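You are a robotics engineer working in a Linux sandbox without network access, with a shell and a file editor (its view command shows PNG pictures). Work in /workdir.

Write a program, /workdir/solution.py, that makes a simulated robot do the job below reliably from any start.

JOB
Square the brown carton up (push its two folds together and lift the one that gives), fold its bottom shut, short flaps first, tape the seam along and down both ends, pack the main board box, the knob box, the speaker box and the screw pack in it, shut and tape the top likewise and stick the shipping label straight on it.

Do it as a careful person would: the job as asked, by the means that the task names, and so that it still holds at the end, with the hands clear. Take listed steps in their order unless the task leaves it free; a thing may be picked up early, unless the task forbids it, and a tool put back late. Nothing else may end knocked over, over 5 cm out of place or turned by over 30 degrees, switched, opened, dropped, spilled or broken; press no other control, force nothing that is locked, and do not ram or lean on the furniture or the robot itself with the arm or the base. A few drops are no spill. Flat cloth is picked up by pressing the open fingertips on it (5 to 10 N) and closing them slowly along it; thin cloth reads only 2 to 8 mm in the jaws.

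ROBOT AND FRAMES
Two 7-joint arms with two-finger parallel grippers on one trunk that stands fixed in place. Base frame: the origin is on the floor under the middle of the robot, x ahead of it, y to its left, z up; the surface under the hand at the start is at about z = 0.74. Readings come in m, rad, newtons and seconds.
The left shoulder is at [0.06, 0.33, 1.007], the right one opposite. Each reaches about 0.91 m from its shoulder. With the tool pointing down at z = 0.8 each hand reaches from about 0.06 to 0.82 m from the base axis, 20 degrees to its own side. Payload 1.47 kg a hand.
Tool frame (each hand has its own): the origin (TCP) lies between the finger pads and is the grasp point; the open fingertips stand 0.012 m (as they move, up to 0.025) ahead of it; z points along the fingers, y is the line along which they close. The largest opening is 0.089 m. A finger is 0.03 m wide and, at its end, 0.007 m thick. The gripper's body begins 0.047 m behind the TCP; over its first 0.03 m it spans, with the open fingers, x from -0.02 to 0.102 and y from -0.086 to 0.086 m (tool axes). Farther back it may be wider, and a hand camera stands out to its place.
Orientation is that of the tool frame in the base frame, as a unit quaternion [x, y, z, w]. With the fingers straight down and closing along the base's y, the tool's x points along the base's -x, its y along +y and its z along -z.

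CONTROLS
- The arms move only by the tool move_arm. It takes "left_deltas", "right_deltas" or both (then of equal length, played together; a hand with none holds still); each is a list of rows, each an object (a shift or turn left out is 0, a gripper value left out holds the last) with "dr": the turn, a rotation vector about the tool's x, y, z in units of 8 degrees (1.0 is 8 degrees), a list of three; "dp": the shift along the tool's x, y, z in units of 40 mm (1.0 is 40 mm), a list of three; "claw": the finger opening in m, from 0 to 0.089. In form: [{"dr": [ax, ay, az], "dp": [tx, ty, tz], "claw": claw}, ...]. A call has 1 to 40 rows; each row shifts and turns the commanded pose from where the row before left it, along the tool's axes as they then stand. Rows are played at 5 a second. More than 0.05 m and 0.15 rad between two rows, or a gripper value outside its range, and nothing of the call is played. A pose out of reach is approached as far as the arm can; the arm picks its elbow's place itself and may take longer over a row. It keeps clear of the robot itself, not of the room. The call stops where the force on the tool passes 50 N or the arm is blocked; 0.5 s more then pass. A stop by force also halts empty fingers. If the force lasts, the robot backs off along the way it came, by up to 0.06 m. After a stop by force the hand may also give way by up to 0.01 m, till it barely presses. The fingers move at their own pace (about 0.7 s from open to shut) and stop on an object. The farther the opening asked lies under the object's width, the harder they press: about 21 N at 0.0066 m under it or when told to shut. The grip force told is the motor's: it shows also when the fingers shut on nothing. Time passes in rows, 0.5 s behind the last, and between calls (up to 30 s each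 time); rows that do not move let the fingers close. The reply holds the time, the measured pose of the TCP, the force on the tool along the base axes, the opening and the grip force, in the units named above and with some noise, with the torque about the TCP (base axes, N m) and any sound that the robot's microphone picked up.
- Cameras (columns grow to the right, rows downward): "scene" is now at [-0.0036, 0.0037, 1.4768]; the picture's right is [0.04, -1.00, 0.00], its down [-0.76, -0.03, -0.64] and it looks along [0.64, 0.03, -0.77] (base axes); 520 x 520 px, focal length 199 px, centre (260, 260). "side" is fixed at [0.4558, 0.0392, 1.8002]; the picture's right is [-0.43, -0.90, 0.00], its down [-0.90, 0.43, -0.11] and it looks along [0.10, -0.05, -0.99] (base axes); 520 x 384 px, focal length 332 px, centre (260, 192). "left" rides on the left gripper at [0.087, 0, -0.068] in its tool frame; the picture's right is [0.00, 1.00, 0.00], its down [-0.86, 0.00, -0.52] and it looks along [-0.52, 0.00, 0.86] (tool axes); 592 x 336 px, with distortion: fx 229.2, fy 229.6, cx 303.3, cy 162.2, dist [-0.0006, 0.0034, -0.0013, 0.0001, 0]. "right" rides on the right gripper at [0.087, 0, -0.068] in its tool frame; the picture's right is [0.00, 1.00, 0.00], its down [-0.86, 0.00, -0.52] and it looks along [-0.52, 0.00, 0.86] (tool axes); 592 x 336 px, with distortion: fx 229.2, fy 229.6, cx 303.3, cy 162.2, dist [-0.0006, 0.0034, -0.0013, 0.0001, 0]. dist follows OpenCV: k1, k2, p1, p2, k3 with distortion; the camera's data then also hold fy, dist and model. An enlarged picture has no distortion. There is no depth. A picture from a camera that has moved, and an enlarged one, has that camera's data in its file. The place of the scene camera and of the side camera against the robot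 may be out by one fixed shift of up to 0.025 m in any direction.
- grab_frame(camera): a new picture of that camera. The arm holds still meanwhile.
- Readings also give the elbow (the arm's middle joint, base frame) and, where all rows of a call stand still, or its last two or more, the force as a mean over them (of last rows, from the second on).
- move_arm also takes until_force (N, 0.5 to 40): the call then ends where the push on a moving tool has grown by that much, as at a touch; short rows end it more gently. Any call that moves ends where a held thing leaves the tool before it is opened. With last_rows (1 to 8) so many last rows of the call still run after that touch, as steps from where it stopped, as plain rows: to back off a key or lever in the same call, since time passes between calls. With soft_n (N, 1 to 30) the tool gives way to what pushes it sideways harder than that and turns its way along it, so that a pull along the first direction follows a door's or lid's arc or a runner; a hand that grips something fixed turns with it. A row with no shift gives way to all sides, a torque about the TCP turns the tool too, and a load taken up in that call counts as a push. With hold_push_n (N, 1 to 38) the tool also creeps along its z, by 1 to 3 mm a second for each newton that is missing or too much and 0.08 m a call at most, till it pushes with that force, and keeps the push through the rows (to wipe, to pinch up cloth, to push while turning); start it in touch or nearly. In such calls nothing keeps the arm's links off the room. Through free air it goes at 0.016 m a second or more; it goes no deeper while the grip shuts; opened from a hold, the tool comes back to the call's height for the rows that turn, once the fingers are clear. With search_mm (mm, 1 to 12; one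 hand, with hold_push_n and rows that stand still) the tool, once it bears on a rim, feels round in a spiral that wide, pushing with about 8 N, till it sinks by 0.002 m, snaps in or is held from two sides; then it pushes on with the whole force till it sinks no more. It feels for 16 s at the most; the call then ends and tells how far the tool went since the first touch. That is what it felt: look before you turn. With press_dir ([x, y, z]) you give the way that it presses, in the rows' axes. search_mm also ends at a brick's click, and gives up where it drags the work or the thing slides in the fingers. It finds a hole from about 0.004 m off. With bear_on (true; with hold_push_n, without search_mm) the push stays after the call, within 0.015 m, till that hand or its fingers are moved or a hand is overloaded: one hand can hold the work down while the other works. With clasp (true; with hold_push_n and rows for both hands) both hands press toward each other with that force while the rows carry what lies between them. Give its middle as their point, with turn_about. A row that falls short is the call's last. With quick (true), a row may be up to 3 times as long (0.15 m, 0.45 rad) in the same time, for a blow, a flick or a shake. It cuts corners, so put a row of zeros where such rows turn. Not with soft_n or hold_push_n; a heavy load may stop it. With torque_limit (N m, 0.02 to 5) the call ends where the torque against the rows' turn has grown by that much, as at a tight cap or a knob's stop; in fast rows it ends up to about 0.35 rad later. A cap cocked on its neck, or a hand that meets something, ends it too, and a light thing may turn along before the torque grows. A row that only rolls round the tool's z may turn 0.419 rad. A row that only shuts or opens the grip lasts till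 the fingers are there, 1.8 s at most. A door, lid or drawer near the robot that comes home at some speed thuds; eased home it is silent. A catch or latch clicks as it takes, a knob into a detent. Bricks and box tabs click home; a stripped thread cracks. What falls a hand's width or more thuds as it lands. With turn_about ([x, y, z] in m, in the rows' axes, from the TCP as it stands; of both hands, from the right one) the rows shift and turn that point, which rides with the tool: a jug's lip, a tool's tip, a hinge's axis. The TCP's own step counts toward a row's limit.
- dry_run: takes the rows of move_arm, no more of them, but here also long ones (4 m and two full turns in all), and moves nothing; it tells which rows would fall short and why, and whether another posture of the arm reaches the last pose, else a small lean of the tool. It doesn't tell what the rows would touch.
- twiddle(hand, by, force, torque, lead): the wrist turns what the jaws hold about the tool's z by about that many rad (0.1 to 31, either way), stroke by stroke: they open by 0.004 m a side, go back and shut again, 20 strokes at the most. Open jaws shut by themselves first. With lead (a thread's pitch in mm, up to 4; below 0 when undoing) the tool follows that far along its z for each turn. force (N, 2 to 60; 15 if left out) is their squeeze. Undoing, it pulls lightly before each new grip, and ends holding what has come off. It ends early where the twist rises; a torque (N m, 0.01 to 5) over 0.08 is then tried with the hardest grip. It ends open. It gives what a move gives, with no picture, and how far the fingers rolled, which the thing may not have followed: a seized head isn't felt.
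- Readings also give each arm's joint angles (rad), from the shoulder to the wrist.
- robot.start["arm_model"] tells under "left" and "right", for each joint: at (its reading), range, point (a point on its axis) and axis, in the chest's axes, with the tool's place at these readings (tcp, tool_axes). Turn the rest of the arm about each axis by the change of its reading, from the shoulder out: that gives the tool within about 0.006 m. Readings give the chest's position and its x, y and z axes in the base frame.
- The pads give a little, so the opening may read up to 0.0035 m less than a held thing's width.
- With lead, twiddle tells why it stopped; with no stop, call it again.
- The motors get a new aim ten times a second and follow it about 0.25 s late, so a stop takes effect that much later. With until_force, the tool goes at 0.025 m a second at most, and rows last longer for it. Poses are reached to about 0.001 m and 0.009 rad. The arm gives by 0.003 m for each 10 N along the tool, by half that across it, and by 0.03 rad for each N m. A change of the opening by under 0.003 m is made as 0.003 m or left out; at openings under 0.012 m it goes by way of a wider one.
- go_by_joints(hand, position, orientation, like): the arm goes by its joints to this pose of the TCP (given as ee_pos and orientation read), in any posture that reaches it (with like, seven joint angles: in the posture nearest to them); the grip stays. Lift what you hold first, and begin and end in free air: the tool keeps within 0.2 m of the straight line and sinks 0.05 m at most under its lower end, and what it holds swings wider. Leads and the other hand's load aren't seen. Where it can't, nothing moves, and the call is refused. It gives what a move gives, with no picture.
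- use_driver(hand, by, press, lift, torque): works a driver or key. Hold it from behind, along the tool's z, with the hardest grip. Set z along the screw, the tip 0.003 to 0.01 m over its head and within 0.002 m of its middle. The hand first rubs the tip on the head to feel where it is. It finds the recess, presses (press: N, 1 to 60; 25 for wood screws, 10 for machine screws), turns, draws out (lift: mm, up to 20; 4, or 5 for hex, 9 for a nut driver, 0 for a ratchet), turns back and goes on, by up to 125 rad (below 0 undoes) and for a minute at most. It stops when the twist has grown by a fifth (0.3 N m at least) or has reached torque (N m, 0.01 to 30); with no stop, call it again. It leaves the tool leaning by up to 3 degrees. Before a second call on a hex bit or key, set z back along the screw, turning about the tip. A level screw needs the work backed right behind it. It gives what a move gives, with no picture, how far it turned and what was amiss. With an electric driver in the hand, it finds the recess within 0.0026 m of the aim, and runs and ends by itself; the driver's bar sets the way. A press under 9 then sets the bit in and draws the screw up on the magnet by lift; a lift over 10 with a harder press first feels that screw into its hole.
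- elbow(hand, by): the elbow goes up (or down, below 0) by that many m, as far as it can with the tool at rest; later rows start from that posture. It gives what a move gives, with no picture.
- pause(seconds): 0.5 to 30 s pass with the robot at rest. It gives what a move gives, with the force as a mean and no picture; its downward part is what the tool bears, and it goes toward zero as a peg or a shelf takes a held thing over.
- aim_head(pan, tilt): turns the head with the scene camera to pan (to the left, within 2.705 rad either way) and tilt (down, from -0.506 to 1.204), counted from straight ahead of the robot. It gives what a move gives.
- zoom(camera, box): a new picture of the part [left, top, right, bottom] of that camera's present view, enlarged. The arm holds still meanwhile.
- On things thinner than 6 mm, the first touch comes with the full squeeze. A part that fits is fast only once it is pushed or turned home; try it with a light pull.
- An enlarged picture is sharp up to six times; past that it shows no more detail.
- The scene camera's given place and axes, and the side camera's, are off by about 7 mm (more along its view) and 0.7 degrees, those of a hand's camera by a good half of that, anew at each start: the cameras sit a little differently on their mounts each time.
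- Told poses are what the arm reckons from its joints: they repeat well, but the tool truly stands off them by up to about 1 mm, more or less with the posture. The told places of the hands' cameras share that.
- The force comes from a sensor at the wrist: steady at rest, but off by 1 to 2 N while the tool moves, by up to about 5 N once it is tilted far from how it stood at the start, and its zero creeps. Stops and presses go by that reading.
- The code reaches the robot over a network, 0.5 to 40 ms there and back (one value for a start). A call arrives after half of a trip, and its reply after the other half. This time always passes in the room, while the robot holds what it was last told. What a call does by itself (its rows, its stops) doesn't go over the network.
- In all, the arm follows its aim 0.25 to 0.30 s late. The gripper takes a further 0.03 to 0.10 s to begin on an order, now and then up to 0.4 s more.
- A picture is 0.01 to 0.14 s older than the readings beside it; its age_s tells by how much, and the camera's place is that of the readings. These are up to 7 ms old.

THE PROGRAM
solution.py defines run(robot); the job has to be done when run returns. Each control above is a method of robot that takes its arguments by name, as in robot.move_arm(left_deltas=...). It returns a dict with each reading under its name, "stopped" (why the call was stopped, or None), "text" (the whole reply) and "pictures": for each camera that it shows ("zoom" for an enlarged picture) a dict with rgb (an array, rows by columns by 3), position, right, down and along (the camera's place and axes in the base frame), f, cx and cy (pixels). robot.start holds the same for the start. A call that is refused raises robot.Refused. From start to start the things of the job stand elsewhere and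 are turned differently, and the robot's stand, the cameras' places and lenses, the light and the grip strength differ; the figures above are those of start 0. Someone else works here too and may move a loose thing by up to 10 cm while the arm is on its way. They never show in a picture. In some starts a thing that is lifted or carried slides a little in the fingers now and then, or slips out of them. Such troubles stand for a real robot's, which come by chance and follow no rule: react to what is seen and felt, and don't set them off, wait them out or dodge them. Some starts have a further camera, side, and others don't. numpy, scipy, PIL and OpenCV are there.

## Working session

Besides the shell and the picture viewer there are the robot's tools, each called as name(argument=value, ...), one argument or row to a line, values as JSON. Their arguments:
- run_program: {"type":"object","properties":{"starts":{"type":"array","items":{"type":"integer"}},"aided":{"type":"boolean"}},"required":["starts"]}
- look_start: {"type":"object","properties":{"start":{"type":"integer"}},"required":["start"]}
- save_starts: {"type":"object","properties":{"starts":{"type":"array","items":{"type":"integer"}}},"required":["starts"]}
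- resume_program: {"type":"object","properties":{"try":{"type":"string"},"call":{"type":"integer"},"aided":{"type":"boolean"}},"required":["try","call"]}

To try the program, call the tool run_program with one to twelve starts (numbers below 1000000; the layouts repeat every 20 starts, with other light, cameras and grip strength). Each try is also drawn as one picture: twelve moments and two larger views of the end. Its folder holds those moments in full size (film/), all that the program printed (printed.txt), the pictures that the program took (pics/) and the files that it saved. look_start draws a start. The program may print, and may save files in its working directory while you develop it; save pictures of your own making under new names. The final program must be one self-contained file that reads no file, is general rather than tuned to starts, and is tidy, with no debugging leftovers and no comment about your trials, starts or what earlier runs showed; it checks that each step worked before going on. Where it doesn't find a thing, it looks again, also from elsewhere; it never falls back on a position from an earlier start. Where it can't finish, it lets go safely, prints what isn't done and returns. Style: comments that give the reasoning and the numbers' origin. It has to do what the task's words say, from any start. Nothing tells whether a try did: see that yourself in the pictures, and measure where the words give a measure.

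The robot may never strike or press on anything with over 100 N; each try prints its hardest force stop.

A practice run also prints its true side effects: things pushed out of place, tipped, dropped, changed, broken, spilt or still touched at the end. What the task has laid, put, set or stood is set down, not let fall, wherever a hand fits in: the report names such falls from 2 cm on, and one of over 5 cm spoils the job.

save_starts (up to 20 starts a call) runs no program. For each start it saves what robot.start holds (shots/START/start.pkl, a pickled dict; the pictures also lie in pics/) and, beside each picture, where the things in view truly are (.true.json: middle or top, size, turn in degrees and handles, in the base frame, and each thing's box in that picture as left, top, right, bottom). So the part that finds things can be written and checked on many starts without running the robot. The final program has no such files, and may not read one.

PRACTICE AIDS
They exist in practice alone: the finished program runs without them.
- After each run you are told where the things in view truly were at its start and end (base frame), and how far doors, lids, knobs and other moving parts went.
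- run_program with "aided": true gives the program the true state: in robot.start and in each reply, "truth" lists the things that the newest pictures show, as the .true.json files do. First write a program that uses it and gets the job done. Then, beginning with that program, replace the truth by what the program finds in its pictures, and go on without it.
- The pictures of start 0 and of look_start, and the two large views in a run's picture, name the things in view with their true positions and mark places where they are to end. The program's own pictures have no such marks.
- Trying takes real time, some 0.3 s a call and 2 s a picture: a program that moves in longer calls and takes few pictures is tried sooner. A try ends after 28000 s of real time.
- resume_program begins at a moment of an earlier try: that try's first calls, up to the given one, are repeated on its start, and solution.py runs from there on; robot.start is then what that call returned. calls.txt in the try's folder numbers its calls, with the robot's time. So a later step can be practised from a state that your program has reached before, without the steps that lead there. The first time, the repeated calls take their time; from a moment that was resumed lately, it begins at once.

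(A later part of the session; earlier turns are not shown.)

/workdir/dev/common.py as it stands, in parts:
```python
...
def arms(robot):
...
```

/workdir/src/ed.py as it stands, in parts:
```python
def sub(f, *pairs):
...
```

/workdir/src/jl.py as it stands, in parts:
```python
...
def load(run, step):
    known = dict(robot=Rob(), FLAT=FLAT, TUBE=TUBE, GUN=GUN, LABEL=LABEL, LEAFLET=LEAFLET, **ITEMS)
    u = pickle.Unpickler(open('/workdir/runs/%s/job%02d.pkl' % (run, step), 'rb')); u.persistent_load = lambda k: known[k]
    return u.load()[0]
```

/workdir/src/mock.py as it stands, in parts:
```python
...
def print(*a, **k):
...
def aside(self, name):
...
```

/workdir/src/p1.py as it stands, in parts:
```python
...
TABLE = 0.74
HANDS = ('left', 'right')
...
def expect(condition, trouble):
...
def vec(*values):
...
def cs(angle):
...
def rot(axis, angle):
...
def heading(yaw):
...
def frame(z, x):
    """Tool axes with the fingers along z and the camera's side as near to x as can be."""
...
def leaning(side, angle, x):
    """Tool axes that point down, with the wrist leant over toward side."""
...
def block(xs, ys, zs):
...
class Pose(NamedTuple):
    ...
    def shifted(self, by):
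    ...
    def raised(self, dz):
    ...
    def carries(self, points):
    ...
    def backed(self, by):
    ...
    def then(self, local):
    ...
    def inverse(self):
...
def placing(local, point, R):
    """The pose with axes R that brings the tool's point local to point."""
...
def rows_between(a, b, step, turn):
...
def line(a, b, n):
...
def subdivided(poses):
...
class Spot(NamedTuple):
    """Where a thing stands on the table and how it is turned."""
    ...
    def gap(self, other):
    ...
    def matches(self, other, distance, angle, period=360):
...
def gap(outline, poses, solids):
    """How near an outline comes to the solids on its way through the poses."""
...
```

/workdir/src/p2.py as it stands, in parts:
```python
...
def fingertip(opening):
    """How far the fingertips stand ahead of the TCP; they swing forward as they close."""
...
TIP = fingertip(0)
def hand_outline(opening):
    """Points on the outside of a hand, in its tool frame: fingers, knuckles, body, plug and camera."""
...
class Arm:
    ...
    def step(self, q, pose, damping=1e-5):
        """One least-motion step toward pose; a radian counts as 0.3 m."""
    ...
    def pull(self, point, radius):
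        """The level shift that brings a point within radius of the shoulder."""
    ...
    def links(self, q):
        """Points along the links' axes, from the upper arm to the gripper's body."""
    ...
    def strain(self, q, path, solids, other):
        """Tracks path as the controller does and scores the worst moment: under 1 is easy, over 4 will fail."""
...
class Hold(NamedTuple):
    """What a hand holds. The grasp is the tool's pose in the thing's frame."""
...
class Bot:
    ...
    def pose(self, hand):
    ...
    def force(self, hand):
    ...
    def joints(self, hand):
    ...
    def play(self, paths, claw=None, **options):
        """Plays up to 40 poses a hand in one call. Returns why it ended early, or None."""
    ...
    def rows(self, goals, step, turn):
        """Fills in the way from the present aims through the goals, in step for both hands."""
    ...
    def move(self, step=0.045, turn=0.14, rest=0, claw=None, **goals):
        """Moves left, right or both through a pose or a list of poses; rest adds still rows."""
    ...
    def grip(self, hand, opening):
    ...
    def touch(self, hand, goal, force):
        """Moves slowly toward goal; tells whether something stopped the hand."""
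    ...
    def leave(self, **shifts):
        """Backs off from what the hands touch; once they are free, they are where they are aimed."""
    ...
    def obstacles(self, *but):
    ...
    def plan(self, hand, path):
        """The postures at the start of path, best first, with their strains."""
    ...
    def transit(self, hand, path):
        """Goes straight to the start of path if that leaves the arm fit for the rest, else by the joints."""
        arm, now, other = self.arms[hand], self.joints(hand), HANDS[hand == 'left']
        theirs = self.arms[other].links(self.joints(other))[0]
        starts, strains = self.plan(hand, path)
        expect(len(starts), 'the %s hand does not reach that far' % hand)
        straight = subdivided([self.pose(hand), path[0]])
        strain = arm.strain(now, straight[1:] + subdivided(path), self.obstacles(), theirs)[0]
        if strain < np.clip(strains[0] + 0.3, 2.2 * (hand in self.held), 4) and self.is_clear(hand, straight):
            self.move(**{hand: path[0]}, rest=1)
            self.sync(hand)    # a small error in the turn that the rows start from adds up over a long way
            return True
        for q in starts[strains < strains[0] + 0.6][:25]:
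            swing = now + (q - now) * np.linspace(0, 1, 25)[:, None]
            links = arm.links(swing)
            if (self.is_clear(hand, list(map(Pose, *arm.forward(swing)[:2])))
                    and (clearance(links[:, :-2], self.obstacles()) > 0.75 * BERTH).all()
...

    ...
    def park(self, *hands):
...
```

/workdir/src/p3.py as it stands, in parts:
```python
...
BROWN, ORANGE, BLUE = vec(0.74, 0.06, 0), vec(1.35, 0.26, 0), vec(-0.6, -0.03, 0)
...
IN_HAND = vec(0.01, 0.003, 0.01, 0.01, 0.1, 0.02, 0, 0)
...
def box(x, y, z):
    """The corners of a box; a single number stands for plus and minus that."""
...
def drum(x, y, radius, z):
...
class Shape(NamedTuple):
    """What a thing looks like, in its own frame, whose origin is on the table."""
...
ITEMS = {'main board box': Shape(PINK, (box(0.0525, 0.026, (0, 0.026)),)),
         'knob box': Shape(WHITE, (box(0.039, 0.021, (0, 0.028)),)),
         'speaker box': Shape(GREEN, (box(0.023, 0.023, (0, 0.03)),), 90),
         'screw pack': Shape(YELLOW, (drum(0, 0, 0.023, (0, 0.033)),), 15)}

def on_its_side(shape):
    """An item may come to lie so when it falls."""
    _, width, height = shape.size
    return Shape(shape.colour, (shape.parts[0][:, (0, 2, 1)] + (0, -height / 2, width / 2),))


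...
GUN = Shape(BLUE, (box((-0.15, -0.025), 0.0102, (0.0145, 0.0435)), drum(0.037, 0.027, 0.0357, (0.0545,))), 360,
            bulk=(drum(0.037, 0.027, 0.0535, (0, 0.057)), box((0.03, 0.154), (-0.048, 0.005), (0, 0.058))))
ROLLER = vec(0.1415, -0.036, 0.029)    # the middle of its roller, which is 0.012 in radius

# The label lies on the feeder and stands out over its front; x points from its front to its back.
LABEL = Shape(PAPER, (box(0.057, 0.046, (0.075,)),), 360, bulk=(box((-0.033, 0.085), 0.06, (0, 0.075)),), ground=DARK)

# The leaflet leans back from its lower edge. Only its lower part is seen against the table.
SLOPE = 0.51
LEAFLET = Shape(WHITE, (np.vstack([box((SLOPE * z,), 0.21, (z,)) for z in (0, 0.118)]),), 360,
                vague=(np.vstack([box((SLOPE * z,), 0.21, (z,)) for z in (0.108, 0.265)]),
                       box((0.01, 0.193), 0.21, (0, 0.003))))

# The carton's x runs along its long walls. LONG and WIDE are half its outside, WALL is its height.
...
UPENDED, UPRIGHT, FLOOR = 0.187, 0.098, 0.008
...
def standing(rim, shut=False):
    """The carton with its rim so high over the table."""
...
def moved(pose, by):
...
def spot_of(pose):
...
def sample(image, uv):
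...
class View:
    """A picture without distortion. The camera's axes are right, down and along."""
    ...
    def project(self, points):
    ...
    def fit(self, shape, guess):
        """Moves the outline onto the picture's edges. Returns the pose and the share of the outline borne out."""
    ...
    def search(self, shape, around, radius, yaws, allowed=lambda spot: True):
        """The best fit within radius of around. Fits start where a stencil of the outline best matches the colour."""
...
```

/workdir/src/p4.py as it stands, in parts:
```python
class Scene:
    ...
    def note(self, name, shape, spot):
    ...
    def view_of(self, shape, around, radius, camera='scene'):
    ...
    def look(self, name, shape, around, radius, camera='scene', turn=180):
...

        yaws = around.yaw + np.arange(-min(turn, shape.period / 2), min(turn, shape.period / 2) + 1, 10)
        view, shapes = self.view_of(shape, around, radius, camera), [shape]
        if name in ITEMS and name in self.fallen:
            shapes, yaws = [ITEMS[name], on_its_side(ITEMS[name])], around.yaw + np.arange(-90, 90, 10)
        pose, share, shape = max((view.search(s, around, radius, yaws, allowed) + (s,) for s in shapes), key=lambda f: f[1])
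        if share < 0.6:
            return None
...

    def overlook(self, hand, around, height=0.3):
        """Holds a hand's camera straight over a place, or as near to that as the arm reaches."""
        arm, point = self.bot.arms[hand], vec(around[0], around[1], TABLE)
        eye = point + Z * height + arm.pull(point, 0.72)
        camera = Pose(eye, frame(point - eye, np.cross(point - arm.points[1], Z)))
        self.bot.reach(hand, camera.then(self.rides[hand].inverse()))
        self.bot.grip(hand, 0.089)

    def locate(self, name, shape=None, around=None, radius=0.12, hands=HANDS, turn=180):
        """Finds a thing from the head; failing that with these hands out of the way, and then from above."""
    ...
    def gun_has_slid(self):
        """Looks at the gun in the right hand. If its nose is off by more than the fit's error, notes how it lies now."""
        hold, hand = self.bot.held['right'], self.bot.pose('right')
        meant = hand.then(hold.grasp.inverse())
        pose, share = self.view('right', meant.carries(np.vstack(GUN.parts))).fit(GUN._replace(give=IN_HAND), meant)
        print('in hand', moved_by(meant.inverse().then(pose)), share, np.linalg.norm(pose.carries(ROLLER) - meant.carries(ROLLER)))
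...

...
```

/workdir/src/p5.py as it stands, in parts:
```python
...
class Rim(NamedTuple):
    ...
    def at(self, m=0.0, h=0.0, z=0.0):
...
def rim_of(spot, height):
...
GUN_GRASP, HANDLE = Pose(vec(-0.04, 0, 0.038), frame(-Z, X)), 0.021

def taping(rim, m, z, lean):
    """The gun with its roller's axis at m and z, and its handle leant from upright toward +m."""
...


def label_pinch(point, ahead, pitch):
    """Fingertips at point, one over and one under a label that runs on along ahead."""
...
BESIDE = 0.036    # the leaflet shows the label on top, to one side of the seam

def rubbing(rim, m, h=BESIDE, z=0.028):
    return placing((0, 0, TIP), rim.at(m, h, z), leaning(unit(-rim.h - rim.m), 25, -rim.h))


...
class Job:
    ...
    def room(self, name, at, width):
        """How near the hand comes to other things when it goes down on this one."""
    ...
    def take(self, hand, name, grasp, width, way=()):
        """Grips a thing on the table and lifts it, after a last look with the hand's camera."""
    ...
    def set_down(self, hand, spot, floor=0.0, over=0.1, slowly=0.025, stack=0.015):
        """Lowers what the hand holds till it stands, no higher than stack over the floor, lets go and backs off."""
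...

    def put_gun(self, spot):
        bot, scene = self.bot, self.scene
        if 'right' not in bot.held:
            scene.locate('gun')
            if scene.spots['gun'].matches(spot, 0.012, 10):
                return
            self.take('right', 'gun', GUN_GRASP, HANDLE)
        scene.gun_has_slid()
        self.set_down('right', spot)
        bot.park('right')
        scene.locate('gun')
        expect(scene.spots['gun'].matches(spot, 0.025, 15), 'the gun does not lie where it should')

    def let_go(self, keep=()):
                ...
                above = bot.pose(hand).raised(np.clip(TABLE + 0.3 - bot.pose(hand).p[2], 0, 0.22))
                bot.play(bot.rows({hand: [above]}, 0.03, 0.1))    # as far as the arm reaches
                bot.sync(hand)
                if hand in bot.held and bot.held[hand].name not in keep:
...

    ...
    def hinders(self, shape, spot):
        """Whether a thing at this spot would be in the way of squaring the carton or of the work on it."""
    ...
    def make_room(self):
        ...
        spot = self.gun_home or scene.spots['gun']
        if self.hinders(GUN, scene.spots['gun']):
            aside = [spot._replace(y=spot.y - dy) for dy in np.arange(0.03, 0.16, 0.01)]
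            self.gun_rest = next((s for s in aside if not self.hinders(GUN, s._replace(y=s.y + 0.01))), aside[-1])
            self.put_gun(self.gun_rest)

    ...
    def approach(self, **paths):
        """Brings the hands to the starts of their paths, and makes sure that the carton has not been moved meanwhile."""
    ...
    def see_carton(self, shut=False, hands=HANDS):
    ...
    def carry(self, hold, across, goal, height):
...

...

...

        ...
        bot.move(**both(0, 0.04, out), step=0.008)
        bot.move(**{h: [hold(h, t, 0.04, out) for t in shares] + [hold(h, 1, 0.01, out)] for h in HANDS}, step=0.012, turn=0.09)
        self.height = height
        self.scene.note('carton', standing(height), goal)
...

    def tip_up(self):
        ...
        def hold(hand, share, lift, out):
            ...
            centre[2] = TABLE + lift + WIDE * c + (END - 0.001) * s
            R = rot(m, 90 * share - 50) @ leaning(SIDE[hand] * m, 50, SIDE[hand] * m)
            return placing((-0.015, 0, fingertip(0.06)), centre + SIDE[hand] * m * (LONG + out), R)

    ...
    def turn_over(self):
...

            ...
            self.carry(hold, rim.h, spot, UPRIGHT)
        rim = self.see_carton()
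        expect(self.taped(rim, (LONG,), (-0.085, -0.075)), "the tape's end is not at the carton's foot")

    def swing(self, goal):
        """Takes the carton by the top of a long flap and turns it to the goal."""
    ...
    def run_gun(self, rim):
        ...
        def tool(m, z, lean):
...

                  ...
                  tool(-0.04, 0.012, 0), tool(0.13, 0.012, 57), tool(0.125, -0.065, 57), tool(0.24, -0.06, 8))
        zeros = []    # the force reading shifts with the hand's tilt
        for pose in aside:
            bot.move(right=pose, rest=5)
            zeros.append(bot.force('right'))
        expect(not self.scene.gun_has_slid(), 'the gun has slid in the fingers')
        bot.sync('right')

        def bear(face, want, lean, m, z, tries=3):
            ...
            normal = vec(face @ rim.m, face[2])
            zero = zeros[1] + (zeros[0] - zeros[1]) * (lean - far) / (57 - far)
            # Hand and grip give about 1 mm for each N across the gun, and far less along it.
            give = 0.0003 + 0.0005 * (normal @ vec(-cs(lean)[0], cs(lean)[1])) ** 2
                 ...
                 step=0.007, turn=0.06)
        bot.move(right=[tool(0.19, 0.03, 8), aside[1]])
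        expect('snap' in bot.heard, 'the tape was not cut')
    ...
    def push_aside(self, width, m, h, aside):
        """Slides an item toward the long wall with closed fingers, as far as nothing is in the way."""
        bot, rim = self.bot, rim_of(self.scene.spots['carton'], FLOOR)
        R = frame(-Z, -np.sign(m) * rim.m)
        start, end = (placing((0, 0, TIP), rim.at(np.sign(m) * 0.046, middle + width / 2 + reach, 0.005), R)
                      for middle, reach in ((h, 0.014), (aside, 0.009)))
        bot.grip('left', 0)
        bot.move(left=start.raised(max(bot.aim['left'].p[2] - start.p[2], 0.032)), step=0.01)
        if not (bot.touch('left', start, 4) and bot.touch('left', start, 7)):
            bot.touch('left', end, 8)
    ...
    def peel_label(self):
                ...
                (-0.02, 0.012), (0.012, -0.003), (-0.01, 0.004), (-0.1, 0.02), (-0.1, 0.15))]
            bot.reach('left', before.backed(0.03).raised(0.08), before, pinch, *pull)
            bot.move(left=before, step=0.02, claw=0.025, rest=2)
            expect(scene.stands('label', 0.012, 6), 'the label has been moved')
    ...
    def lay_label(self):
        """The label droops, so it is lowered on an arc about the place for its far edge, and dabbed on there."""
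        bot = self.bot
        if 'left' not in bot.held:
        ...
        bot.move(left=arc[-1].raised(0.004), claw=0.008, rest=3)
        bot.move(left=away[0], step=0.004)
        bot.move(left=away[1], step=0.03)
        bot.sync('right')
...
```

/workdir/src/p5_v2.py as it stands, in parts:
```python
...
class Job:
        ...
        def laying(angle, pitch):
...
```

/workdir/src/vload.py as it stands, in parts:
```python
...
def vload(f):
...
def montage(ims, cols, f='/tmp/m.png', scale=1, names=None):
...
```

```bash
cd /workdir/src; cat > /tmp/b.py <<'E'
import sys; sys.path.insert(0,'/workdir/src')
from jl import *
L = pickle.load(open('/workdir/src/layouts.pkl', 'rb'))
EDGE = [.43, .43, .38, .26, .42, .32, .38, .43, .32, .32, .32, .33, .32, .2, .43, .22, .31, .37, .37, .32]
job = load('048_start3', 21); bot = job.bot
for h in HANDS: bot.last[h + '_joint angles'] = [-0.141, -0.49, -0.239, 2.108, -0.11, 1.515, -0.344]
for n in [int(a) for a in sys.argv[1:]]:
    l = L[n]; e = EDGE[n]; sc = job.scene
    sc.note('gun', GUN, Spot(*l['gun'])); sc.note('label', LABEL, Spot(*l['shipping label'])); sc.note('leaflet', LEAFLET, Spot(e + 0.465, -0.25, 0))
    feeder = sc.spots['label'].pose.carries(np.vstack(LABEL.parts + LABEL.bulk)); x = max(0.5, e + 0.11)
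    along = Spot(x, max(min([-0.165, *feeder[feeder[:, 0] < x + 0.12, 1] - 0.275]), -0.2), 180)
    sc.note('carton', standing(UPRIGHT, True), along); rim = rim_of(along, UPRIGHT)
    arc = [label_pinch(rim.at(-0.057 + 0.103 * cs(angle)[0], BESIDE, 0.0025 + 0.103 * cs(angle)[1]), -rim.m, pitch) for angle, pitch in ((36, 20), (28, 20), (20, 26), (13, 33), (8, 40))]
    away = [arc[-1].shifted(rim.m * 0.036 + Z * 0.01), arc[-1].shifted(rim.m * 0.05 + rim.h * 0.15 + Z * 0.1)]
    label = sc.spots['label'].pose; edge, ahead = label.carries((-0.057, 0, 0.075)), label.R[:, 0]
    before, pinch, *pull = [label_pinch(edge + ahead * x + Z * z, ahead, 25) for x, z in ((-0.02, 0.012), (0.012, -0.003), (-0.01, 0.004), (-0.1, 0.02), (-0.1, 0.15))]
    peel = [before.backed(0.03).raised(0.08), before, pinch, *pull]
    out = []
    for path in (peel, peel + [arc[0].raised(.04)] + arc + away):
        q, s = bot.plan('left', path); out.append('%s %.1f' % (q[0].round(1), s[0]))
    print(n, np.round(sc.spots['label'], 2), np.round(along[:2], 2), ' | '.join(out), flush=True)
E
(OMP_NUM_THREADS=1 python3 /tmp/b.py 0 1 2 3 4 5 6 7 8 9 > /tmp/b1.txt & OMP_NUM_THREADS=1 python3 /tmp/b.py 10 11 12 13 14 15 16 17 18 19 > /tmp/b2.txt; wait); cat /tmp/b1.txt /tmp/b2.txt
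```

```text
0 [ 0.74  0.2  -4.  ] [ 0.54 -0.16] [-0.2  0.4  0.6  2.5  0.5 -0.9 -1.9] 0.2 | [ 0.2  0.3  0.1  2.5  0.4 -0.9 -1.7] 0.7
1 [ 0.72  0.14 28.  ] [ 0.54 -0.16] [-0.2  0.7  1.1  2.  -1.8  1.5  0.6] 0.2 | [ 0.1  0.5  0.7  2.  -1.7  1.2  0.7] 0.3
2 [0.68 0.14 0.  ] [ 0.5  -0.16] [-0.2  0.   0.6  2.4 -2.3  0.6  1. ] 0.1 | [-0.3  0.   0.7  2.4 -2.3  0.6  1. ] 0.3
3 [  0.62   0.18 -23.  ] [ 0.5  -0.16] [ 0.7 -0.3 -0.5  2.7  2.8  0.4  1.7] 1.2 | [ 0.3  0.1 -0.4  2.9 -0.5 -1.  -1.5] 3.1
4 [0.74 0.14 0.  ] [ 0.53 -0.16] [-0.2  0.2  0.6  2.3 -2.3  0.6  0.9] 0.1 | [-0.4  0.2  0.8  2.3 -2.3  0.6  0.9] 0.3
5 [0.62 0.13 4.  ] [ 0.5 -0.2] [-0.  -0.2  0.7  2.6 -2.   0.6  0.9] 0.1 | [ 0.2 -0.1  0.5  2.6 -2.   0.7  0.9] 0.4
6 [0.68 0.04 0.  ] [ 0.5  -0.16] [-0.3  0.3  1.   2.3 -2.   0.9  0.7] 0.2 | [ 0.1  0.2  0.6  2.3 -2.   0.7  0.8] 0.3
7 [ 0.7   0.09 -2.  ] [ 0.54 -0.2 ] [-0.3  0.1  0.8  2.3 -2.2  0.6  0.9] 0.1 | [-0.3  0.1  0.8  2.3 -2.2  0.6  0.9] 0.4
8 [ 0.67  0.2  18.  ] [ 0.5  -0.16] [-0.2  0.   0.8  2.4 -1.8  0.8  0.8] 0.1 | [ 0.1  0.   0.5  2.4 -1.8  0.8  0.8] 0.3
9 [  0.64   0.07 -25.  ] [ 0.5 -0.2] [-0.8  0.9  1.5  2.7  0.5 -1.1 -2.6] 0.9 | [ 0.5  0.2 -0.1  2.7 -0.1 -0.9 -1.5] 1.8
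10 [0.68 0.13 6.  ] [ 0.5  -0.16] [-0.2  0.   0.8  2.4 -2.   0.7  0.9] 0.1 | [-0.3  0.   0.9  2.4 -2.   0.7  0.9] 0.3
11 [ 0.59  0.09 31.  ] [ 0.5 -0.2] [ 0.3  0.4  0.8  2.1 -1.4  1.5  0.8] 0.4 | [ 0.5  0.3  0.6  2.1 -1.4  1.4  0.8] 0.4
12 [ 0.62  0.06 -3.  ] [ 0.5 -0.2] [-0.1 -0.1  0.8  2.5 -2.   0.6  0.9] 0.1 | [ 0.2 -0.1  0.5  2.5 -2.   0.7  0.9] 0.4
13 [0.5  0.14 2.  ] [ 0.5 -0.2] [ 1.1 -0.5 -0.1  2.9 -1.8  0.9  0.8] 2.1 | [ 1.1 -0.5 -0.1  2.9 -1.8  0.9  0.8] 2.1
14 [  0.75  -0.01 -20.  ] [ 0.54 -0.16] [-0.2  0.8  1.1  2.1  0.6 -1.  -2.5] 0.4 | [-0.6  0.6  1.1  2.1 -2.5  0.6  0.5] 0.6
15 [ 0.59  0.11 25.  ] [ 0.5 -0.2] [ 0.1  0.2  0.9  2.3 -1.5  1.3  0.8] 0.3 | [ 0.4  0.2  0.6  2.3 -1.4  1.2  0.8] 0.4
16 [  0.69   0.08 -10.  ] [ 0.5  -0.16] [-0.1  0.1  0.6  2.3 -2.5  0.5  1. ] 0.1 | [ 0.   0.1  0.5  2.3 -2.5  0.5  1.1] 0.3
17 [0.68 0.04 0.  ] [ 0.5  -0.16] [-0.3  0.3  1.   2.3 -2.   0.9  0.7] 0.2 | [ 0.1  0.2  0.6  2.3 -2.   0.7  0.8] 0.3
18 [0.68 0.04 0.  ] [ 0.5  -0.16] [-0.3  0.3  1.   2.3 -2.   0.9  0.7] 0.2 | [ 0.1  0.2  0.6  2.3 -2.   0.7  0.8] 0.3
19 [0.69 0.15 1.  ] [ 0.5  -0.16] [-0.2  0.   0.6  2.4 -2.3  0.6  1. ] 0.1 | [-0.3  0.   0.7  2.4 -2.3  0.6  1. ] 0.3
```

```bash
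cd /workdir/src; cat >> /tmp/b.py <<'E'
    arm = bot.arms['left']; print(arm.low, arm.high)
    for q0 in (q[:1],):
        for i, pose in enumerate(subdivided(path)):
            s1 = arm.strain(q0, [pose], bot.obstacles(), bot.arms['right'].links(bot.joints('right'))[0])
            for _ in range(3): q0, err, JJt = arm.step(q0, pose)
            if i % 2 == 0: print(pose.p, q0[0].round(2), s1.round(1), np.sqrt(np.linalg.eigvalsh(JJt)[0, 0]).round(3))
E
OMP_NUM_THREADS=1 python3 /tmp/b.py 3
```

```text
3 [  0.62   0.18 -23.  ] [ 0.5  -0.16] [ 0.7 -0.3 -0.5  2.7  2.8  0.4  1.7] 1.2 | [ 0.3  0.1 -0.4  2.9 -0.5 -1.  -1.5] 3.1
[-3.054 -2.025 -3.054 -0.052 -3.054 -1.658 -3.054] [3.054 2.059 3.054 3.159 3.054 3.107 3.054]
[0.499 0.234 0.93 ] [ 0.3   0.1  -0.35  2.9  -0.5  -1.02 -1.46] [0.9] 0.077
[0.516 0.227 0.868] [ 0.31  0.45 -0.3   2.78 -0.4  -1.25 -1.47] [0.2] 0.096
[0.553 0.211 0.822] [ 0.32  0.68 -0.24  2.59 -0.33 -1.28 -1.45] [0.3] 0.112
[0.505 0.232 0.835] [ 0.3   0.62 -0.28  2.76 -0.37 -1.39 -1.49] [1.] 0.1
[0.45  0.255 0.845] [ 0.27  0.59 -0.34  2.93 -0.46 -1.53 -1.55] [2.4] 0.082
[0.45  0.255 0.91 ] [ 0.3   0.15 -0.45  3.04 -0.57 -1.19 -1.53] [2.3] 0.066
[0.45  0.255 0.975] [ 0.28 -0.33 -0.5   3.06 -0.71 -0.75 -1.44] [2.9] 0.052
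[0.45  0.178 0.97 ] [ 0.38 -0.22  0.09  3.06  0.17 -0.85 -1.61] [2.5] 0.059
[0.45  0.101 0.965] [ 0.5   0.02  0.43  2.83  0.8  -0.96 -1.81] [0.3] 0.073
[0.451 0.025 0.96 ] [ 0.64  0.3   0.52  2.5   1.13 -1.12 -2.02] [0.3] 0.093
[ 0.451 -0.052  0.955] [ 0.79  0.56  0.52  2.1   1.29 -1.27 -2.2 ] [0.7] 0.104
[ 0.451 -0.129  0.949] [ 0.95  0.84  0.49  1.61  1.38 -1.38 -2.41] [1.6] 0.089
[ 0.451 -0.129  0.909] [ 0.96  0.91  0.46  1.61  1.34 -1.39 -2.33] [1.6] 0.09
[ 0.438 -0.129  0.886] [ 0.94  0.92  0.51  1.62  1.4  -1.34 -2.35] [1.3] 0.089
[ 0.436 -0.129  0.87 ] [ 0.85  0.89  0.61  1.54  1.59 -1.22 -2.55] [0.6] 0.08
[ 0.398 -0.099  0.898] [ 0.81  0.72  0.66  1.78  1.64 -1.24 -2.46] [0.9] 0.093
[ 0.392 -0.039  0.934] [ 0.68  0.48  0.73  2.04  1.71 -1.16 -2.44] [1.2] 0.1
[0.386 0.021 0.97 ] [ 0.54  0.2   0.78  2.24  1.84 -1.03 -2.52] [1.4] 0.093
```

```bash
cd /workdir/src; cat > /tmp/c.py <<'E'
import sys; sys.path.insert(0,'/workdir/src')
from jl import *
from vload import *
job = load('048_start9', 8); sc = job.scene
FLIP = Pose(Z * 0.058, rot(X, 180))
H = Shape(BLUE, (FLIP.carries(GUN.parts[0]),), 360)
ims = []
for n in (178, 193, 198, 206):
    d = vload('/workdir/runs/048_start9/v%03d.pkl' % n); v = View(d['pic']); v.camera = moved(v.told, sc.mounts[d['camera']]); v.colours -= sc.tints[d['camera']]
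    pose, share = v.search(H, Spot(.69, -.3, -90), .1, np.arange(-120, -60, 10))
    print(n, spot_of(pose), share, [t for t in d['truth'] if 'gun' in t['name']])
    g = block(np.arange(-.17, .17, .0005), np.arange(.08, -.1, -.0005), (0.057,)).reshape(680, -1, 3).transpose(1, 0, 2)
    im = sample(d['pic']['rgb'], v.project(pose.carries(g))).copy()
    for k in range(-16, 17, 2): cv2.line(im, (int((k / 100 + .17) * 2000), 0), (int((k / 100 + .17) * 2000), 6 + 10 * (k == 0)), (255, 0, 0))
    for k in range(-8, 9, 2): cv2.line(im, (0, int((.08 - k / 100) * 2000)), (680 if k in (0, -4) else 6, int((.08 - k / 100) * 2000)), (255, 0, 0))
    cv2.circle(im, (int((.037 + .17) * 2000), int((.08 + .027) * 2000)), int(.0357 * 2000), (0, 255, 0))
    ims.append(im)
montage(ims, 2)
E
python3 /tmp/c.py
```

```text
178 Spot(x=np.float64(0.7578994110803072), y=np.float64(-0.3887356251777685), yaw=-98.05880025707994) 0.7777777777777778 [{'name': 'blue tape gun', 'centre': [0.743, -0.399, 0.767], 'size': [0.307, 0.125, 0.058], 'yaw': -99.0, 'tilt': 176, 'foot_top_z': [0.727, 0.808], 'handles': [[0.775, -0.309, 0.761]]}]
193 Spot(x=np.float64(0.7592672613615906), y=np.float64(-0.3966006591213593), yaw=-98.11401660500867) 0.8888888888888888 []
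198 Spot(x=np.float64(0.768112680832489), y=np.float64(-0.35852995096056256), yaw=-100.21122851348046) 0.6206896551724138 [{'name': 'blue tape gun', 'centre': [0.743, -0.399, 0.767], 'size': [0.307, 0.125, 0.058], 'yaw': -99.0, 'tilt': 176, 'foot_top_z': [0.727, 0.808], 'handles': [[0.775, -0.309, 0.761]]}]
206 Spot(x=np.float64(0.7570629439638138), y=np.float64(-0.39165728218865453), yaw=-97.45242360935488) 0.4375 []
```

View /tmp/m.png

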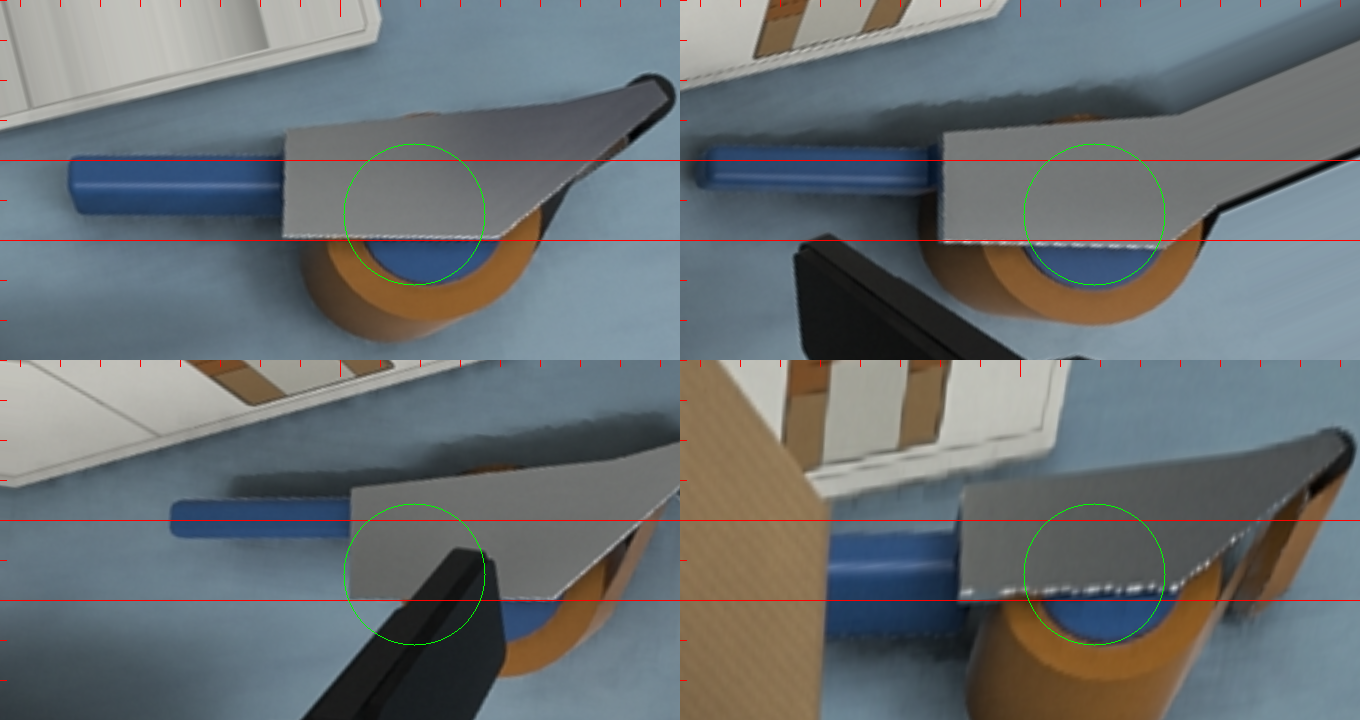

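```bash
cd /workdir; python3 - <<'E'
import re, glob, numpy as np
for d in sorted(glob.glob('runs/04[58]_*')):
    L = open(d + '/replies.txt').read().split('\n'); out = []
    for i, l in enumerate(L):
        if re.search(r'tape/run_gun/move', l) and 'mean' in L[i+1] and 'right' in L[i+1][:10] and 'run_gun/move' in L[i+2] and 'mean' in L[i+3] and 'right' in L[i+3][:10]:
            a, b = (np.array(eval(re.search(r'mean =(\[[^]]*\])', L[i+k]).group(1))) for k in (1, 3)); out.append((b - a).round(1).tolist())
    print(d, out)
E
grep -A3 -B12 "slipped" runs/045_start5/log.txt | cut -c1-160 | head -30; grep -B8 -A12 "slipped" runs/048_start19/log.txt | cut -c1-160
```

```text
runs/045_start1 [[0.2, -0.0, 0.0]]
runs/045_start12 [[0.2, -0.1, 0.2]]
runs/045_start13 [[0.3, 0.1, 0.4]]
runs/045_start14 []
runs/045_start2 [[0.0, -0.2, 0.2]]
runs/045_start5 [[0.4, 0.0, 0.2]]
runs/045_start6 [[0.2, -0.1, -0.1]]
runs/045_start8 [[0.1, -0.3, 0.1]]
runs/048_start0 [[0.2, -0.1, 0.3], [0.4, 0.2, 0.1]]
runs/048_start15 []
runs/048_start17 [[0.2, 0.0, 0.2], [-0.0, 0.1, 0.1]]
runs/048_start19 [[0.2, 0.1, 0.1], [-0.0, -0.0, 0.2]]
runs/048_start3 [[0.2, 0.1, 0.1], [0.2, -0.0, 0.2]]
runs/048_start4 [[-0.2, -0.1, 0.2], [0.2, 0.2, 0.0]]
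runs/048_start7 []
runs/048_start9 [[0.4, -0.2, 0.1]]
  look 38 screw pack scene [  0.459   0.295 -34.789] 1.00 err 10.0 3.3 4.2 
#1 make room: call 38 t=42 cpu=16
  look 39 carton scene [ 0.517 -0.086 90.531] 1.00 err 2.9 0.3 -1.5 ([0.514, -0.086, 0.742], -88.0, 0) bbf=0.0 bw=178.0
  look 40 main board box scene [0.461 0.125 6.021] 1.00 err 5.4 1.4 -1.0 
  look 41 knob box scene [  0.392   0.244 -87.883] 1.00 err 6.6 3.8 -0.9 
  look 43 speaker box scene [  0.6     0.247 -18.744] 1.00 err 9.3 0.8 -0.7 
  look 43 speaker box scene [  0.6     0.247 -18.744] 1.00 err 9.3 0.8 -0.7 
  look 45 screw pack scene [  0.459   0.295 -22.416] 1.00 err 10.0 3.2 1.6 
  look 45 screw pack scene [  0.459   0.295 -22.416] 1.00 err 10.0 3.2 1.6 
  look 46 gun scene [ 0.512 -0.503  4.853] 0.97 err -6.0 -0.3 -1.1 
  look 47 gun scene [ 0.512 -0.503  4.858] 0.97 err -6.0 -0.3 -1.1 
  look 52 gun right [ 0.517 -0.505  4.647] 0.92 err -0.8 -2.0 -1.4 
TROUBLE call 56 the gun slipped out of the fingers run/make_room/put_gun/take/move/play/call/call
  look 64 carton scene [ 0.517 -0.086 90.528] 1.00 err 3.1 0.3 -1.5 ([0.514, -0.086, 0.742], -88.0, 0) bbf=0.0 bw=178.0
  look 65 main board box scene [0.461 0.125 6.037] 1.00 err 5.4 1.4 -1.0 
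  look 66 knob box scene [  0.392   0.244 -87.907] 1.00 err 6.6 3.8 -0.9 
  look 251 carton scene [  0.498  -0.168 180.673] 0.97 err -1.9 0.0 0.7 ([0.5, -0.26, 0.79], -180.0, 90) bbf=90.1 btf=0.2 bw=90.7 fbf=90.1 ftf=1.1 ltf=-0.0 rtf=
taped [0.35 0.35]
#11 pack the main board box: call 252 t=476 cpu=42
  look 255 carton scene [  0.498  -0.168 180.655] 0.94 err -1.9 0.1 0.7 ([0.5, -0.26, 0.79], -180.0, 90) ftf=1.1 rtf=0.0 rw=89.3
  look 264 carton scene [ 0.471 -0.137 90.803] 0.98 err 1.1 -0.4 0.8 ([0.378, -0.137, 0.79], 90.0, 90) btf=0.2 fbf=90.1 ftf=-0.1 lbf=89.8 ltf=-0.0 lw=89.3 rbf=8
  look 266 main board box scene [ 0.674  0.336 50.382] 1.00 err -0.9 4.8 0.4 
  look 271 main board box left [ 0.675  0.332 50.334] 1.00 err 0.4 1.4 0.3 
    held 275 main board box [-0.6 -0.4 13.5] tilt 0 0 yaw -0
TROUBLE call 276 the main board box slipped out of the fingers run/<lambda>/pack/move/play/call/call
  look 284 carton scene [ 0.471 -0.138 90.824] 0.98 err 1.2 -0.5 0.8 ([0.378, -0.137, 0.79], 90.0, 90) ftf=-0.1 ltf=-0.0 lw=89.3
contains main board box 0.0 54.599999999999994
  look 290 main board box scene [ 0.671  0.338 50.629] 0.38 err -1.1 5.1 0.6 
  look 296 main board box left [ 0.672  0.334 50.562] 0.47 err -0.1 0.8 0.6 
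  look 296 main board box left [ 0.672  0.334 50.562] 0.47 err -0.1 0.8 0.6 
  look 302 main board box left [ 0.672  0.335 50.542] 1.00 err 0.2 1.6 0.5 
    held 306 main board box [-1.3 -0.3 13.7] tilt 0 0 yaw 0
    held 307 main board box [-1.6  0.2 13.9] tilt 0 0 yaw 0
    held 308 main board box [-1.  -0.4 13.6] tilt 1 0 yaw -0
    held 309 main board box [-1.  -0.4 13.6] tilt 1 0 yaw -0
    held 310 main board box [-1.8 -0.4 13.2] tilt 0 0 yaw -1
    held 311 main board box [-1.1  0.1 13.9] tilt 1 0 yaw -1
```

```bash
cd /workdir/src; cp p5.py p5_v3.py; python3 - <<'E'
from ed import sub
sub('p1.py', "import re\n", "import re\nfrom contextlib import suppress\n")
sub('p2.py', """        for q in starts[strains < strains[0] + 0.6][:25]:
            swing = now""", """        distinct = {tuple(q // 0.15): q for q in starts[strains < strains[0] + 0.6]}
        for q in list(distinct.values())[:25]:
            swing = now""")
sub('p3.py', '''def on_its_side(shape):
    """An item may come to lie so when it falls."""
''', '''def on_its_side(shape):
''',
"""which is 0.012 in radius
""", """which is 0.012 in radius

# Plate up, it rests tilted onto its handle's end, and the plate hides the front of the handle and most of the hub.
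FLIP = Pose(vec(-0.002, 0, 0.056), rot(Y, -4) @ rot(X, 180))
HUB = drum(0.037, 0.027, 0.0357, (0.003,))
FLIPPED = Shape(BLUE, (FLIP.carries(box((-0.15, -0.04), 0.0102, (0.0145, 0.0435))), FLIP.carries(HUB[HUB[:, 1] > 0.04])), 360,
                vague=(FLIP.carries(box((-0.037, 0.08), (-0.015, 0.041), (0,))),), bulk=tuple(map(FLIP.carries, GUN.bulk)))

# The ways in which a thing may lie after a fall.
FALLEN = {'gun': (GUN, FLIPPED), **{name: (shape, on_its_side(shape)) for name, shape in ITEMS.items()}}
""")
sub('p4.py', """        yaws = around.yaw + np.arange(-min(turn, shape.period / 2), min(turn, shape.period / 2) + 1, 10)
        view, shapes = self.view_of(shape, around, radius, camera), [shape]
        if name in ITEMS and name in self.fallen:
            shapes, yaws = [ITEMS[name], on_its_side(ITEMS[name])], around.yaw + np.arange(-90, 90, 10)
        pose, share, shape = max((view.search(s, around, radius, yaws, allowed) + (s,) for s in shapes), key=lambda f: f[1])
""", """        def search(shape):
            most = min(turn, shape.period / 2)
            return *view.search(shape, around, radius, around.yaw + np.arange(-most, most + 1, 10), allowed), shape

        view = self.view_of(shape, around, radius, camera)
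        pose, share, shape = max(map(search, FALLEN[name] if name in self.fallen else [shape]), key=lambda fit: fit[1])
""", '''        """Holds a hand's camera straight over a place, or as near to that as the arm reaches."""
        arm, point = self.bot.arms[hand], vec(around[0], around[1], TABLE)
        eye = point + Z * height + arm.pull(point, 0.72)
        camera = Pose(eye, frame(point - eye, np.cross(point - arm.points[1], Z)))
        self.bot.reach(hand, camera.then(self.rides[hand].inverse()))
''', '''        """Holds a hand's camera straight over a place, or as near to that as the arm reaches and the things allow."""
        arm, point = self.bot.arms[hand], vec(around[0], around[1], TABLE)
        for height in np.arange(height, 0.55, 0.02):
            eye = point + Z * height + arm.pull(point, 0.87 - height / 2)
            pose = Pose(eye, frame(point - eye, np.cross(point - arm.points[1], Z))).then(self.rides[hand].inverse())
            if gap(hand_outline(0.089), [pose], self.bot.obstacles()) > 0.03:
                break
        self.bot.reach(hand, pose)
''', """        hold, hand = self.bot.held['right'], self.bot.pose('right')
""", """        hold, hand, shape = self.bot.held['right'], self.bot.pose('right'), self.shapes['gun']._replace(give=IN_HAND)
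""", "meant.carries(np.vstack(GUN.parts))).fit(GUN._replace(give=IN_HAND), meant)", "meant.carries(np.vstack(shape.parts))).fit(shape, meant)")
sub('p5.py', '''def taping(rim, m, z, lean):''', '''def gun_grasps(shape):
    """Ways to hold the gun that will do for moving it. Plate up, it is held behind the plate."""
    for tilt in (0, 20, 35):
        point = vec(-0.04, 0, 0.014) if shape is GUN else vec(-0.058, 0, 0.011)
        yield placing((0, 0, 0.024), point + Z * 0.012 * cs(tilt)[1], leaning(-X, tilt, X))


def taping(rim, m, z, lean):''',
'''    def put_gun(self, spot):
        bot, scene = self.bot, self.scene
        if 'right' not in bot.held:
            scene.locate('gun')
            if scene.spots['gun'].matches(spot, 0.012, 10):
                return
            self.take('right', 'gun', GUN_GRASP, HANDLE)
        scene.gun_has_slid()
        self.set_down('right', spot)
        bot.park('right')
        scene.locate('gun')
        expect(scene.spots['gun'].matches(spot, 0.025, 15), 'the gun does not lie where it should')
''', '''    def gun_lies(self, spot):
        self.scene.locate('gun')
        return self.scene.shapes['gun'] is GUN and self.scene.spots['gun'].matches(spot, 0.025, 15)

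    def put_gun(self, spot):
        if 'right' in self.bot.held or not self.gun_lies(spot):
            self.move_gun(spot)

    def move_gun(self, goal):
        bot, scene = self.bot, self.scene

        def way(grasp):
            at, to = scene.spots['gun'].pose.then(grasp), goal.pose.then(grasp)
            return [at.backed(0.13), at, at.raised(0.1), to.raised(0.1), to]

        def cost(grasp):
            return max(bot.plan('right', way(grasp))[1].min(), 2) - 200 * min(self.room('gun', way(grasp)[1], HANDLE), 0.005)

        if 'right' not in bot.held:
            grasp = min(gun_grasps(scene.shapes['gun']), key=cost)
            print('cost', [cost(g) for g in gun_grasps(scene.shapes['gun'])], self.room('gun', way(grasp)[1], HANDLE))
            expect(self.room('gun', way(grasp)[1], HANDLE) > -0.005, 'there is no room for the hand at the gun')
            self.take('right', 'gun', grasp, HANDLE, way(grasp)[2:])
        scene.gun_has_slid()
        self.set_down('right', goal)
        if scene.shapes['gun'] is FLIPPED:
            self.turn_gun_over()
            self.set_down('right', goal)
        bot.park('right')
        expect(self.gun_lies(goal), 'the gun does not lie where it should')

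    def turn_gun_over(self):
        """The right hand holds the gun up, nose down. The left one takes the handle's end and rolls it half a turn,
        and the right one takes it back. This is done to the left of the carton, where the left arm reaches so high."""
        bot, scene = self.bot, self.scene
        grasp, left = next(gun_grasps(FLIPPED)), heading(75)
        hanging = [placing((-0.04, 0, 0.029), vec(self.across.x, 0.17, 1.11), frame(rot(Z, -turn) @ left, -Z))
                   for turn in (0, 90, 180)]
        ends = [gun.then(Pose(vec(-0.135, 0, 0.029), frame(X, Z))) for gun in hanging]
        before, after = hanging[0].then(FLIP.inverse()).then(grasp), hanging[-1].then(GUN_GRASP)
        beside = after.shifted(Z * 0.15 - Y * 0.5)
        way = [beside.then(Pose(0 * X, rot(Y, -45))), beside, after.raised(0.15)]
        self.take('right', 'gun', grasp, HANDLE, way + [before])
        bot.reach('right', *way, before)
        bot.move(right=way + [before])
        scene.gun_has_slid()
        bot.move(right=hanging[0].then(FLIP.inverse()).then(bot.held['right'].grasp), step=0.01)
        bot.reach('left', ends[0].shifted(left * 0.08), *ends)
        bot.grip('left', 0.06)
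        bot.move(left=ends[0], step=0.01, rest=2)
        expect(abs(bot.grip('left', 0) - HANDLE) < 0.005, 'the left hand missed the gun')
        hold = bot.held.pop('right')
        bot.held['left'] = hold._replace(grasp=FLIP.then(hanging[0].inverse()).then(ends[0]))
        bot.grip('right', 0.06)
        bot.move(right=after.backed(0.09), step=0.02)
        bot.move(left=ends[1:])
        bot.move(right=after, step=0.01, rest=2)
        expect(abs(bot.grip('right', 0) - HANDLE) < 0.005, 'the right hand missed the gun')
        del bot.held['left']
        bot.held['right'], scene.shapes['gun'] = Hold('gun', GUN_GRASP, HANDLE, np.vstack(GUN.parts + GUN.bulk)), GUN
        bot.grip('left', 0.06)
        bot.leave(left=left * 0.1)
        bot.park('left')
        bot.move(right=way[::-1])
        scene.gun_has_slid()
''',
"""                bot.play(bot.rows({hand: [above]}, 0.03, 0.1))    # as far as the arm reaches
""", """                with suppress(Stuck):    # as far as the arm reaches
                    bot.move(**{hand: above}, step=0.03)
""",
"        if self.hinders(GUN, scene.spots['gun']):", "        if self.hinders(scene.shapes['gun'], scene.spots['gun']):",
"            self.put_gun(self.gun_rest)", "            self.move_gun(self.gun_rest)",
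"""        bot.move(**{h: [hold(h, t, 0.04, out) for t in shares] + [hold(h, 1, 0.01, out)] for h in HANDS}, step=0.012, turn=0.09)
""", """        way = {h: [hold(h, t, 0.04, out) for t in shares] for h in HANDS}
        try:
            bot.move(**{h: way[h] + [hold(h, 1, 0.01, out)] for h in HANDS}, step=0.012, turn=0.09)
        except Stuck:    # back the way it came, rather than let it fall
            last = np.argmin([rows_between(pose, bot.pose('left'), 0.001, 0.01) for pose in way['left']])
            bot.move(**{h: way[h][last::-1] + [hold(h, 0, 0, out)] for h in HANDS}, step=0.012, turn=0.09)
            raise
""",
"R = rot(m, 90 * share - 50) @", "R = rot(m, 90 * share - 30) @",
"""        rim = self.see_carton()
        scene.locate('gun')
        seam = placing((0, 0, fingertip(0.07)), rim.at(0.075, z=0.005), frame(-Z, rim.m))
""", """        scene.locate('gun')
        if self.gun_home:    # it may have fallen
            self.put_gun(self.gun_rest or self.gun_home)
        rim = self.see_carton()
        seam = placing((0.015, 0, fingertip(0.07)), rim.at(0.09, z=0.005), leaning(rim.m, 12, rim.m))
""",
"""        zeros = []    # the force reading shifts with the hand's tilt
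        for pose in aside:
            bot.move(right=pose, rest=5)
            zeros.append(bot.force('right'))
""", """        bot.move(right=aside, rest=5)
        zero = bot.force('right')
""",
"""            zero = zeros[1] + (zeros[0] - zeros[1]) * (lean - far) / (57 - far)
""", "",
"bot.move(right=[tool(0.19, 0.03, 8), aside[1]])", "bot.move(right=[tool(0.19, 0.03, 8), *aside[::-1]])",
'''as far as nothing is in the way."""
        bot, rim = self.bot, rim_of(self.scene.spots['carton'], FLOOR)
        R = frame(-Z, -np.sign(m) * rim.m)
        start, end = (placing((0, 0, TIP), rim.at(np.sign(m) * 0.046, middle + width / 2 + reach, 0.005), R)
                      for middle, reach in ((h, 0.014), (aside, 0.009)))
''', '''as far as nothing is in the way.
        The hand leans so that its body stays in the middle, between the flaps."""
        bot, rim = self.bot, rim_of(self.scene.spots['carton'], FLOOR)
        start, end = (placing((0, 0, TIP), rim.at(np.sign(m) * 0.046, middle + width / 2 + reach, 0.005),
                              leaning(rim.h, lean, -np.sign(m) * rim.m))
                      for middle, reach, lean in ((h, 0.018, -7), (aside, 0.008, 4)))
''',
"""        if not (bot.touch('left', start, 4) and bot.touch('left', start, 7)):""", """        if not bot.touch('left', start, 5):""",
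'''def rubbing(rim, m,''', '''def laying(rim):
    """The label droops, so it is lowered on an arc about the place for its far edge. Then the fingers draw out."""
    arc = [label_pinch(rim.at(-0.057 + 0.103 * cs(angle)[0], BESIDE, 0.0025 + 0.103 * cs(angle)[1]), -rim.m, pitch)
           for angle, pitch in ((36, 20), (28, 20), (20, 26), (13, 33), (8, 40))]
    return [arc[0].raised(0.04), *arc,
            arc[-1].shifted(rim.m * 0.036 + Z * 0.01), arc[-1].shifted(rim.m * 0.05 + rim.h * 0.15 + Z * 0.1)]


def rubbing(rim, m,''',
"""            bot.reach('left', before.backed(0.03).raised(0.08), before, pinch, *pull)
""", """            bot.reach('left', before.backed(0.03).raised(0.08), before, pinch, *pull,
                      *laying(rim_of(scene.spots['carton'], UPRIGHT)))
""",
'''        """The label droops, so it is lowered on an arc about the place for its far edge, and dabbed on there."""
''', '''        """The right hand dabs the label's far end on before the left one lets go."""
''',
"""        arc = [label_pinch(rim.at(-0.057 + 0.103 * cs(angle)[0], BESIDE, 0.0025 + 0.103 * cs(angle)[1]), -rim.m, pitch)
               for angle, pitch in ((36, 20), (28, 20), (20, 26), (13, 33), (8, 40))]
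        away = [arc[-1].shifted(rim.m * 0.036 + Z * 0.01), arc[-1].shifted(rim.m * 0.05 + rim.h * 0.15 + Z * 0.1)]
        self.approach(left=[arc[0].raised(0.04), *arc, *away], right=""", """        _, *arc, out, away = laying(rim)
        self.approach(left=laying(rim), right=""",
"bot.move(left=away[0], step=0.004)", "bot.move(left=out, step=0.004)", "bot.move(left=away[1], step=0.03)", "bot.move(left=away, step=0.03)")
sub('x2.py', "GUN=GUN, LABEL", "GUN=GUN, FLIPPED=FLIPPED, LABEL")
sub('jl.py', "GUN=GUN, LABEL", "GUN=GUN, FLIPPED=FLIPPED, LABEL")
E
cat > /tmp/c.py <<'E'
import sys; sys.path.insert(0,'/workdir/src')
from jl import *
from vload import *
import time
job = load('048_start9', 8); sc = job.scene
for n in (140, 151, 173, 174, 178, 193, 198, 205, 206):
    d = vload('/workdir/runs/048_start9/v%03d.pkl' % n); v = View(d['pic']); v.camera = moved(v.told, sc.mounts[d['camera']]); v.colours -= sc.tints[d['camera']]
    out = []
    for s in FALLEN['gun']:
        t = time.time(); pose, share = v.search(s, Spot(.66, -.4, 0), .2, np.arange(-180, 180, 10))
        out.append('%s %.2f %.1fs' % (pose and np.round(spot_of(pose), 3), share, time.time() - t))
    print(n, d['camera'], out)
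print(np.round(Spot(*(vec(0.743, -0.399, 0) + 0.017 * heading(-99 + 90))[:2], -99), 3))
E
python3 /tmp/c.py
```

```text
140 scene ['[ 0.586 -0.524 18.325] 0.97 0.8s', '[ 0.566 -0.49  41.812] 0.41 0.9s']
151 right ['[ 0.588 -0.523 18.1  ] 0.78 0.8s', '[   0.605   -0.573 -161.243] 0.42 0.7s']
173 scene ['[   0.753   -0.395 -157.629] 0.25 0.8s', '[  0.713  -0.427 130.151] 0.25 0.4s']
174 scene ['[   0.757   -0.397 -161.999] 0.21 0.4s', 'None 0.00 0.1s']
178 right ['[  0.756  -0.402 -98.032] 0.43 0.7s', '[  0.76   -0.402 -98.699] 0.88 0.7s']
193 right ['[  0.759  -0.396 -98.039] 0.47 0.9s', '[  0.759  -0.4   -98.807] 0.95 0.8s']
198 right ['[ 0.79  -0.237 80.099] 0.43 0.8s', '[  0.763  -0.399 -98.955] 0.76 0.7s']
205 scene ['[  0.788  -0.335 133.373] 0.40 1.1s', '[  0.763  -0.41  -97.65 ] 0.55 0.8s']
206 scene ['[   0.756   -0.285 -151.188] 0.33 0.8s', '[  0.762  -0.406 -98.387] 0.62 0.8s']
[  0.76   -0.402 -99.   ]
```

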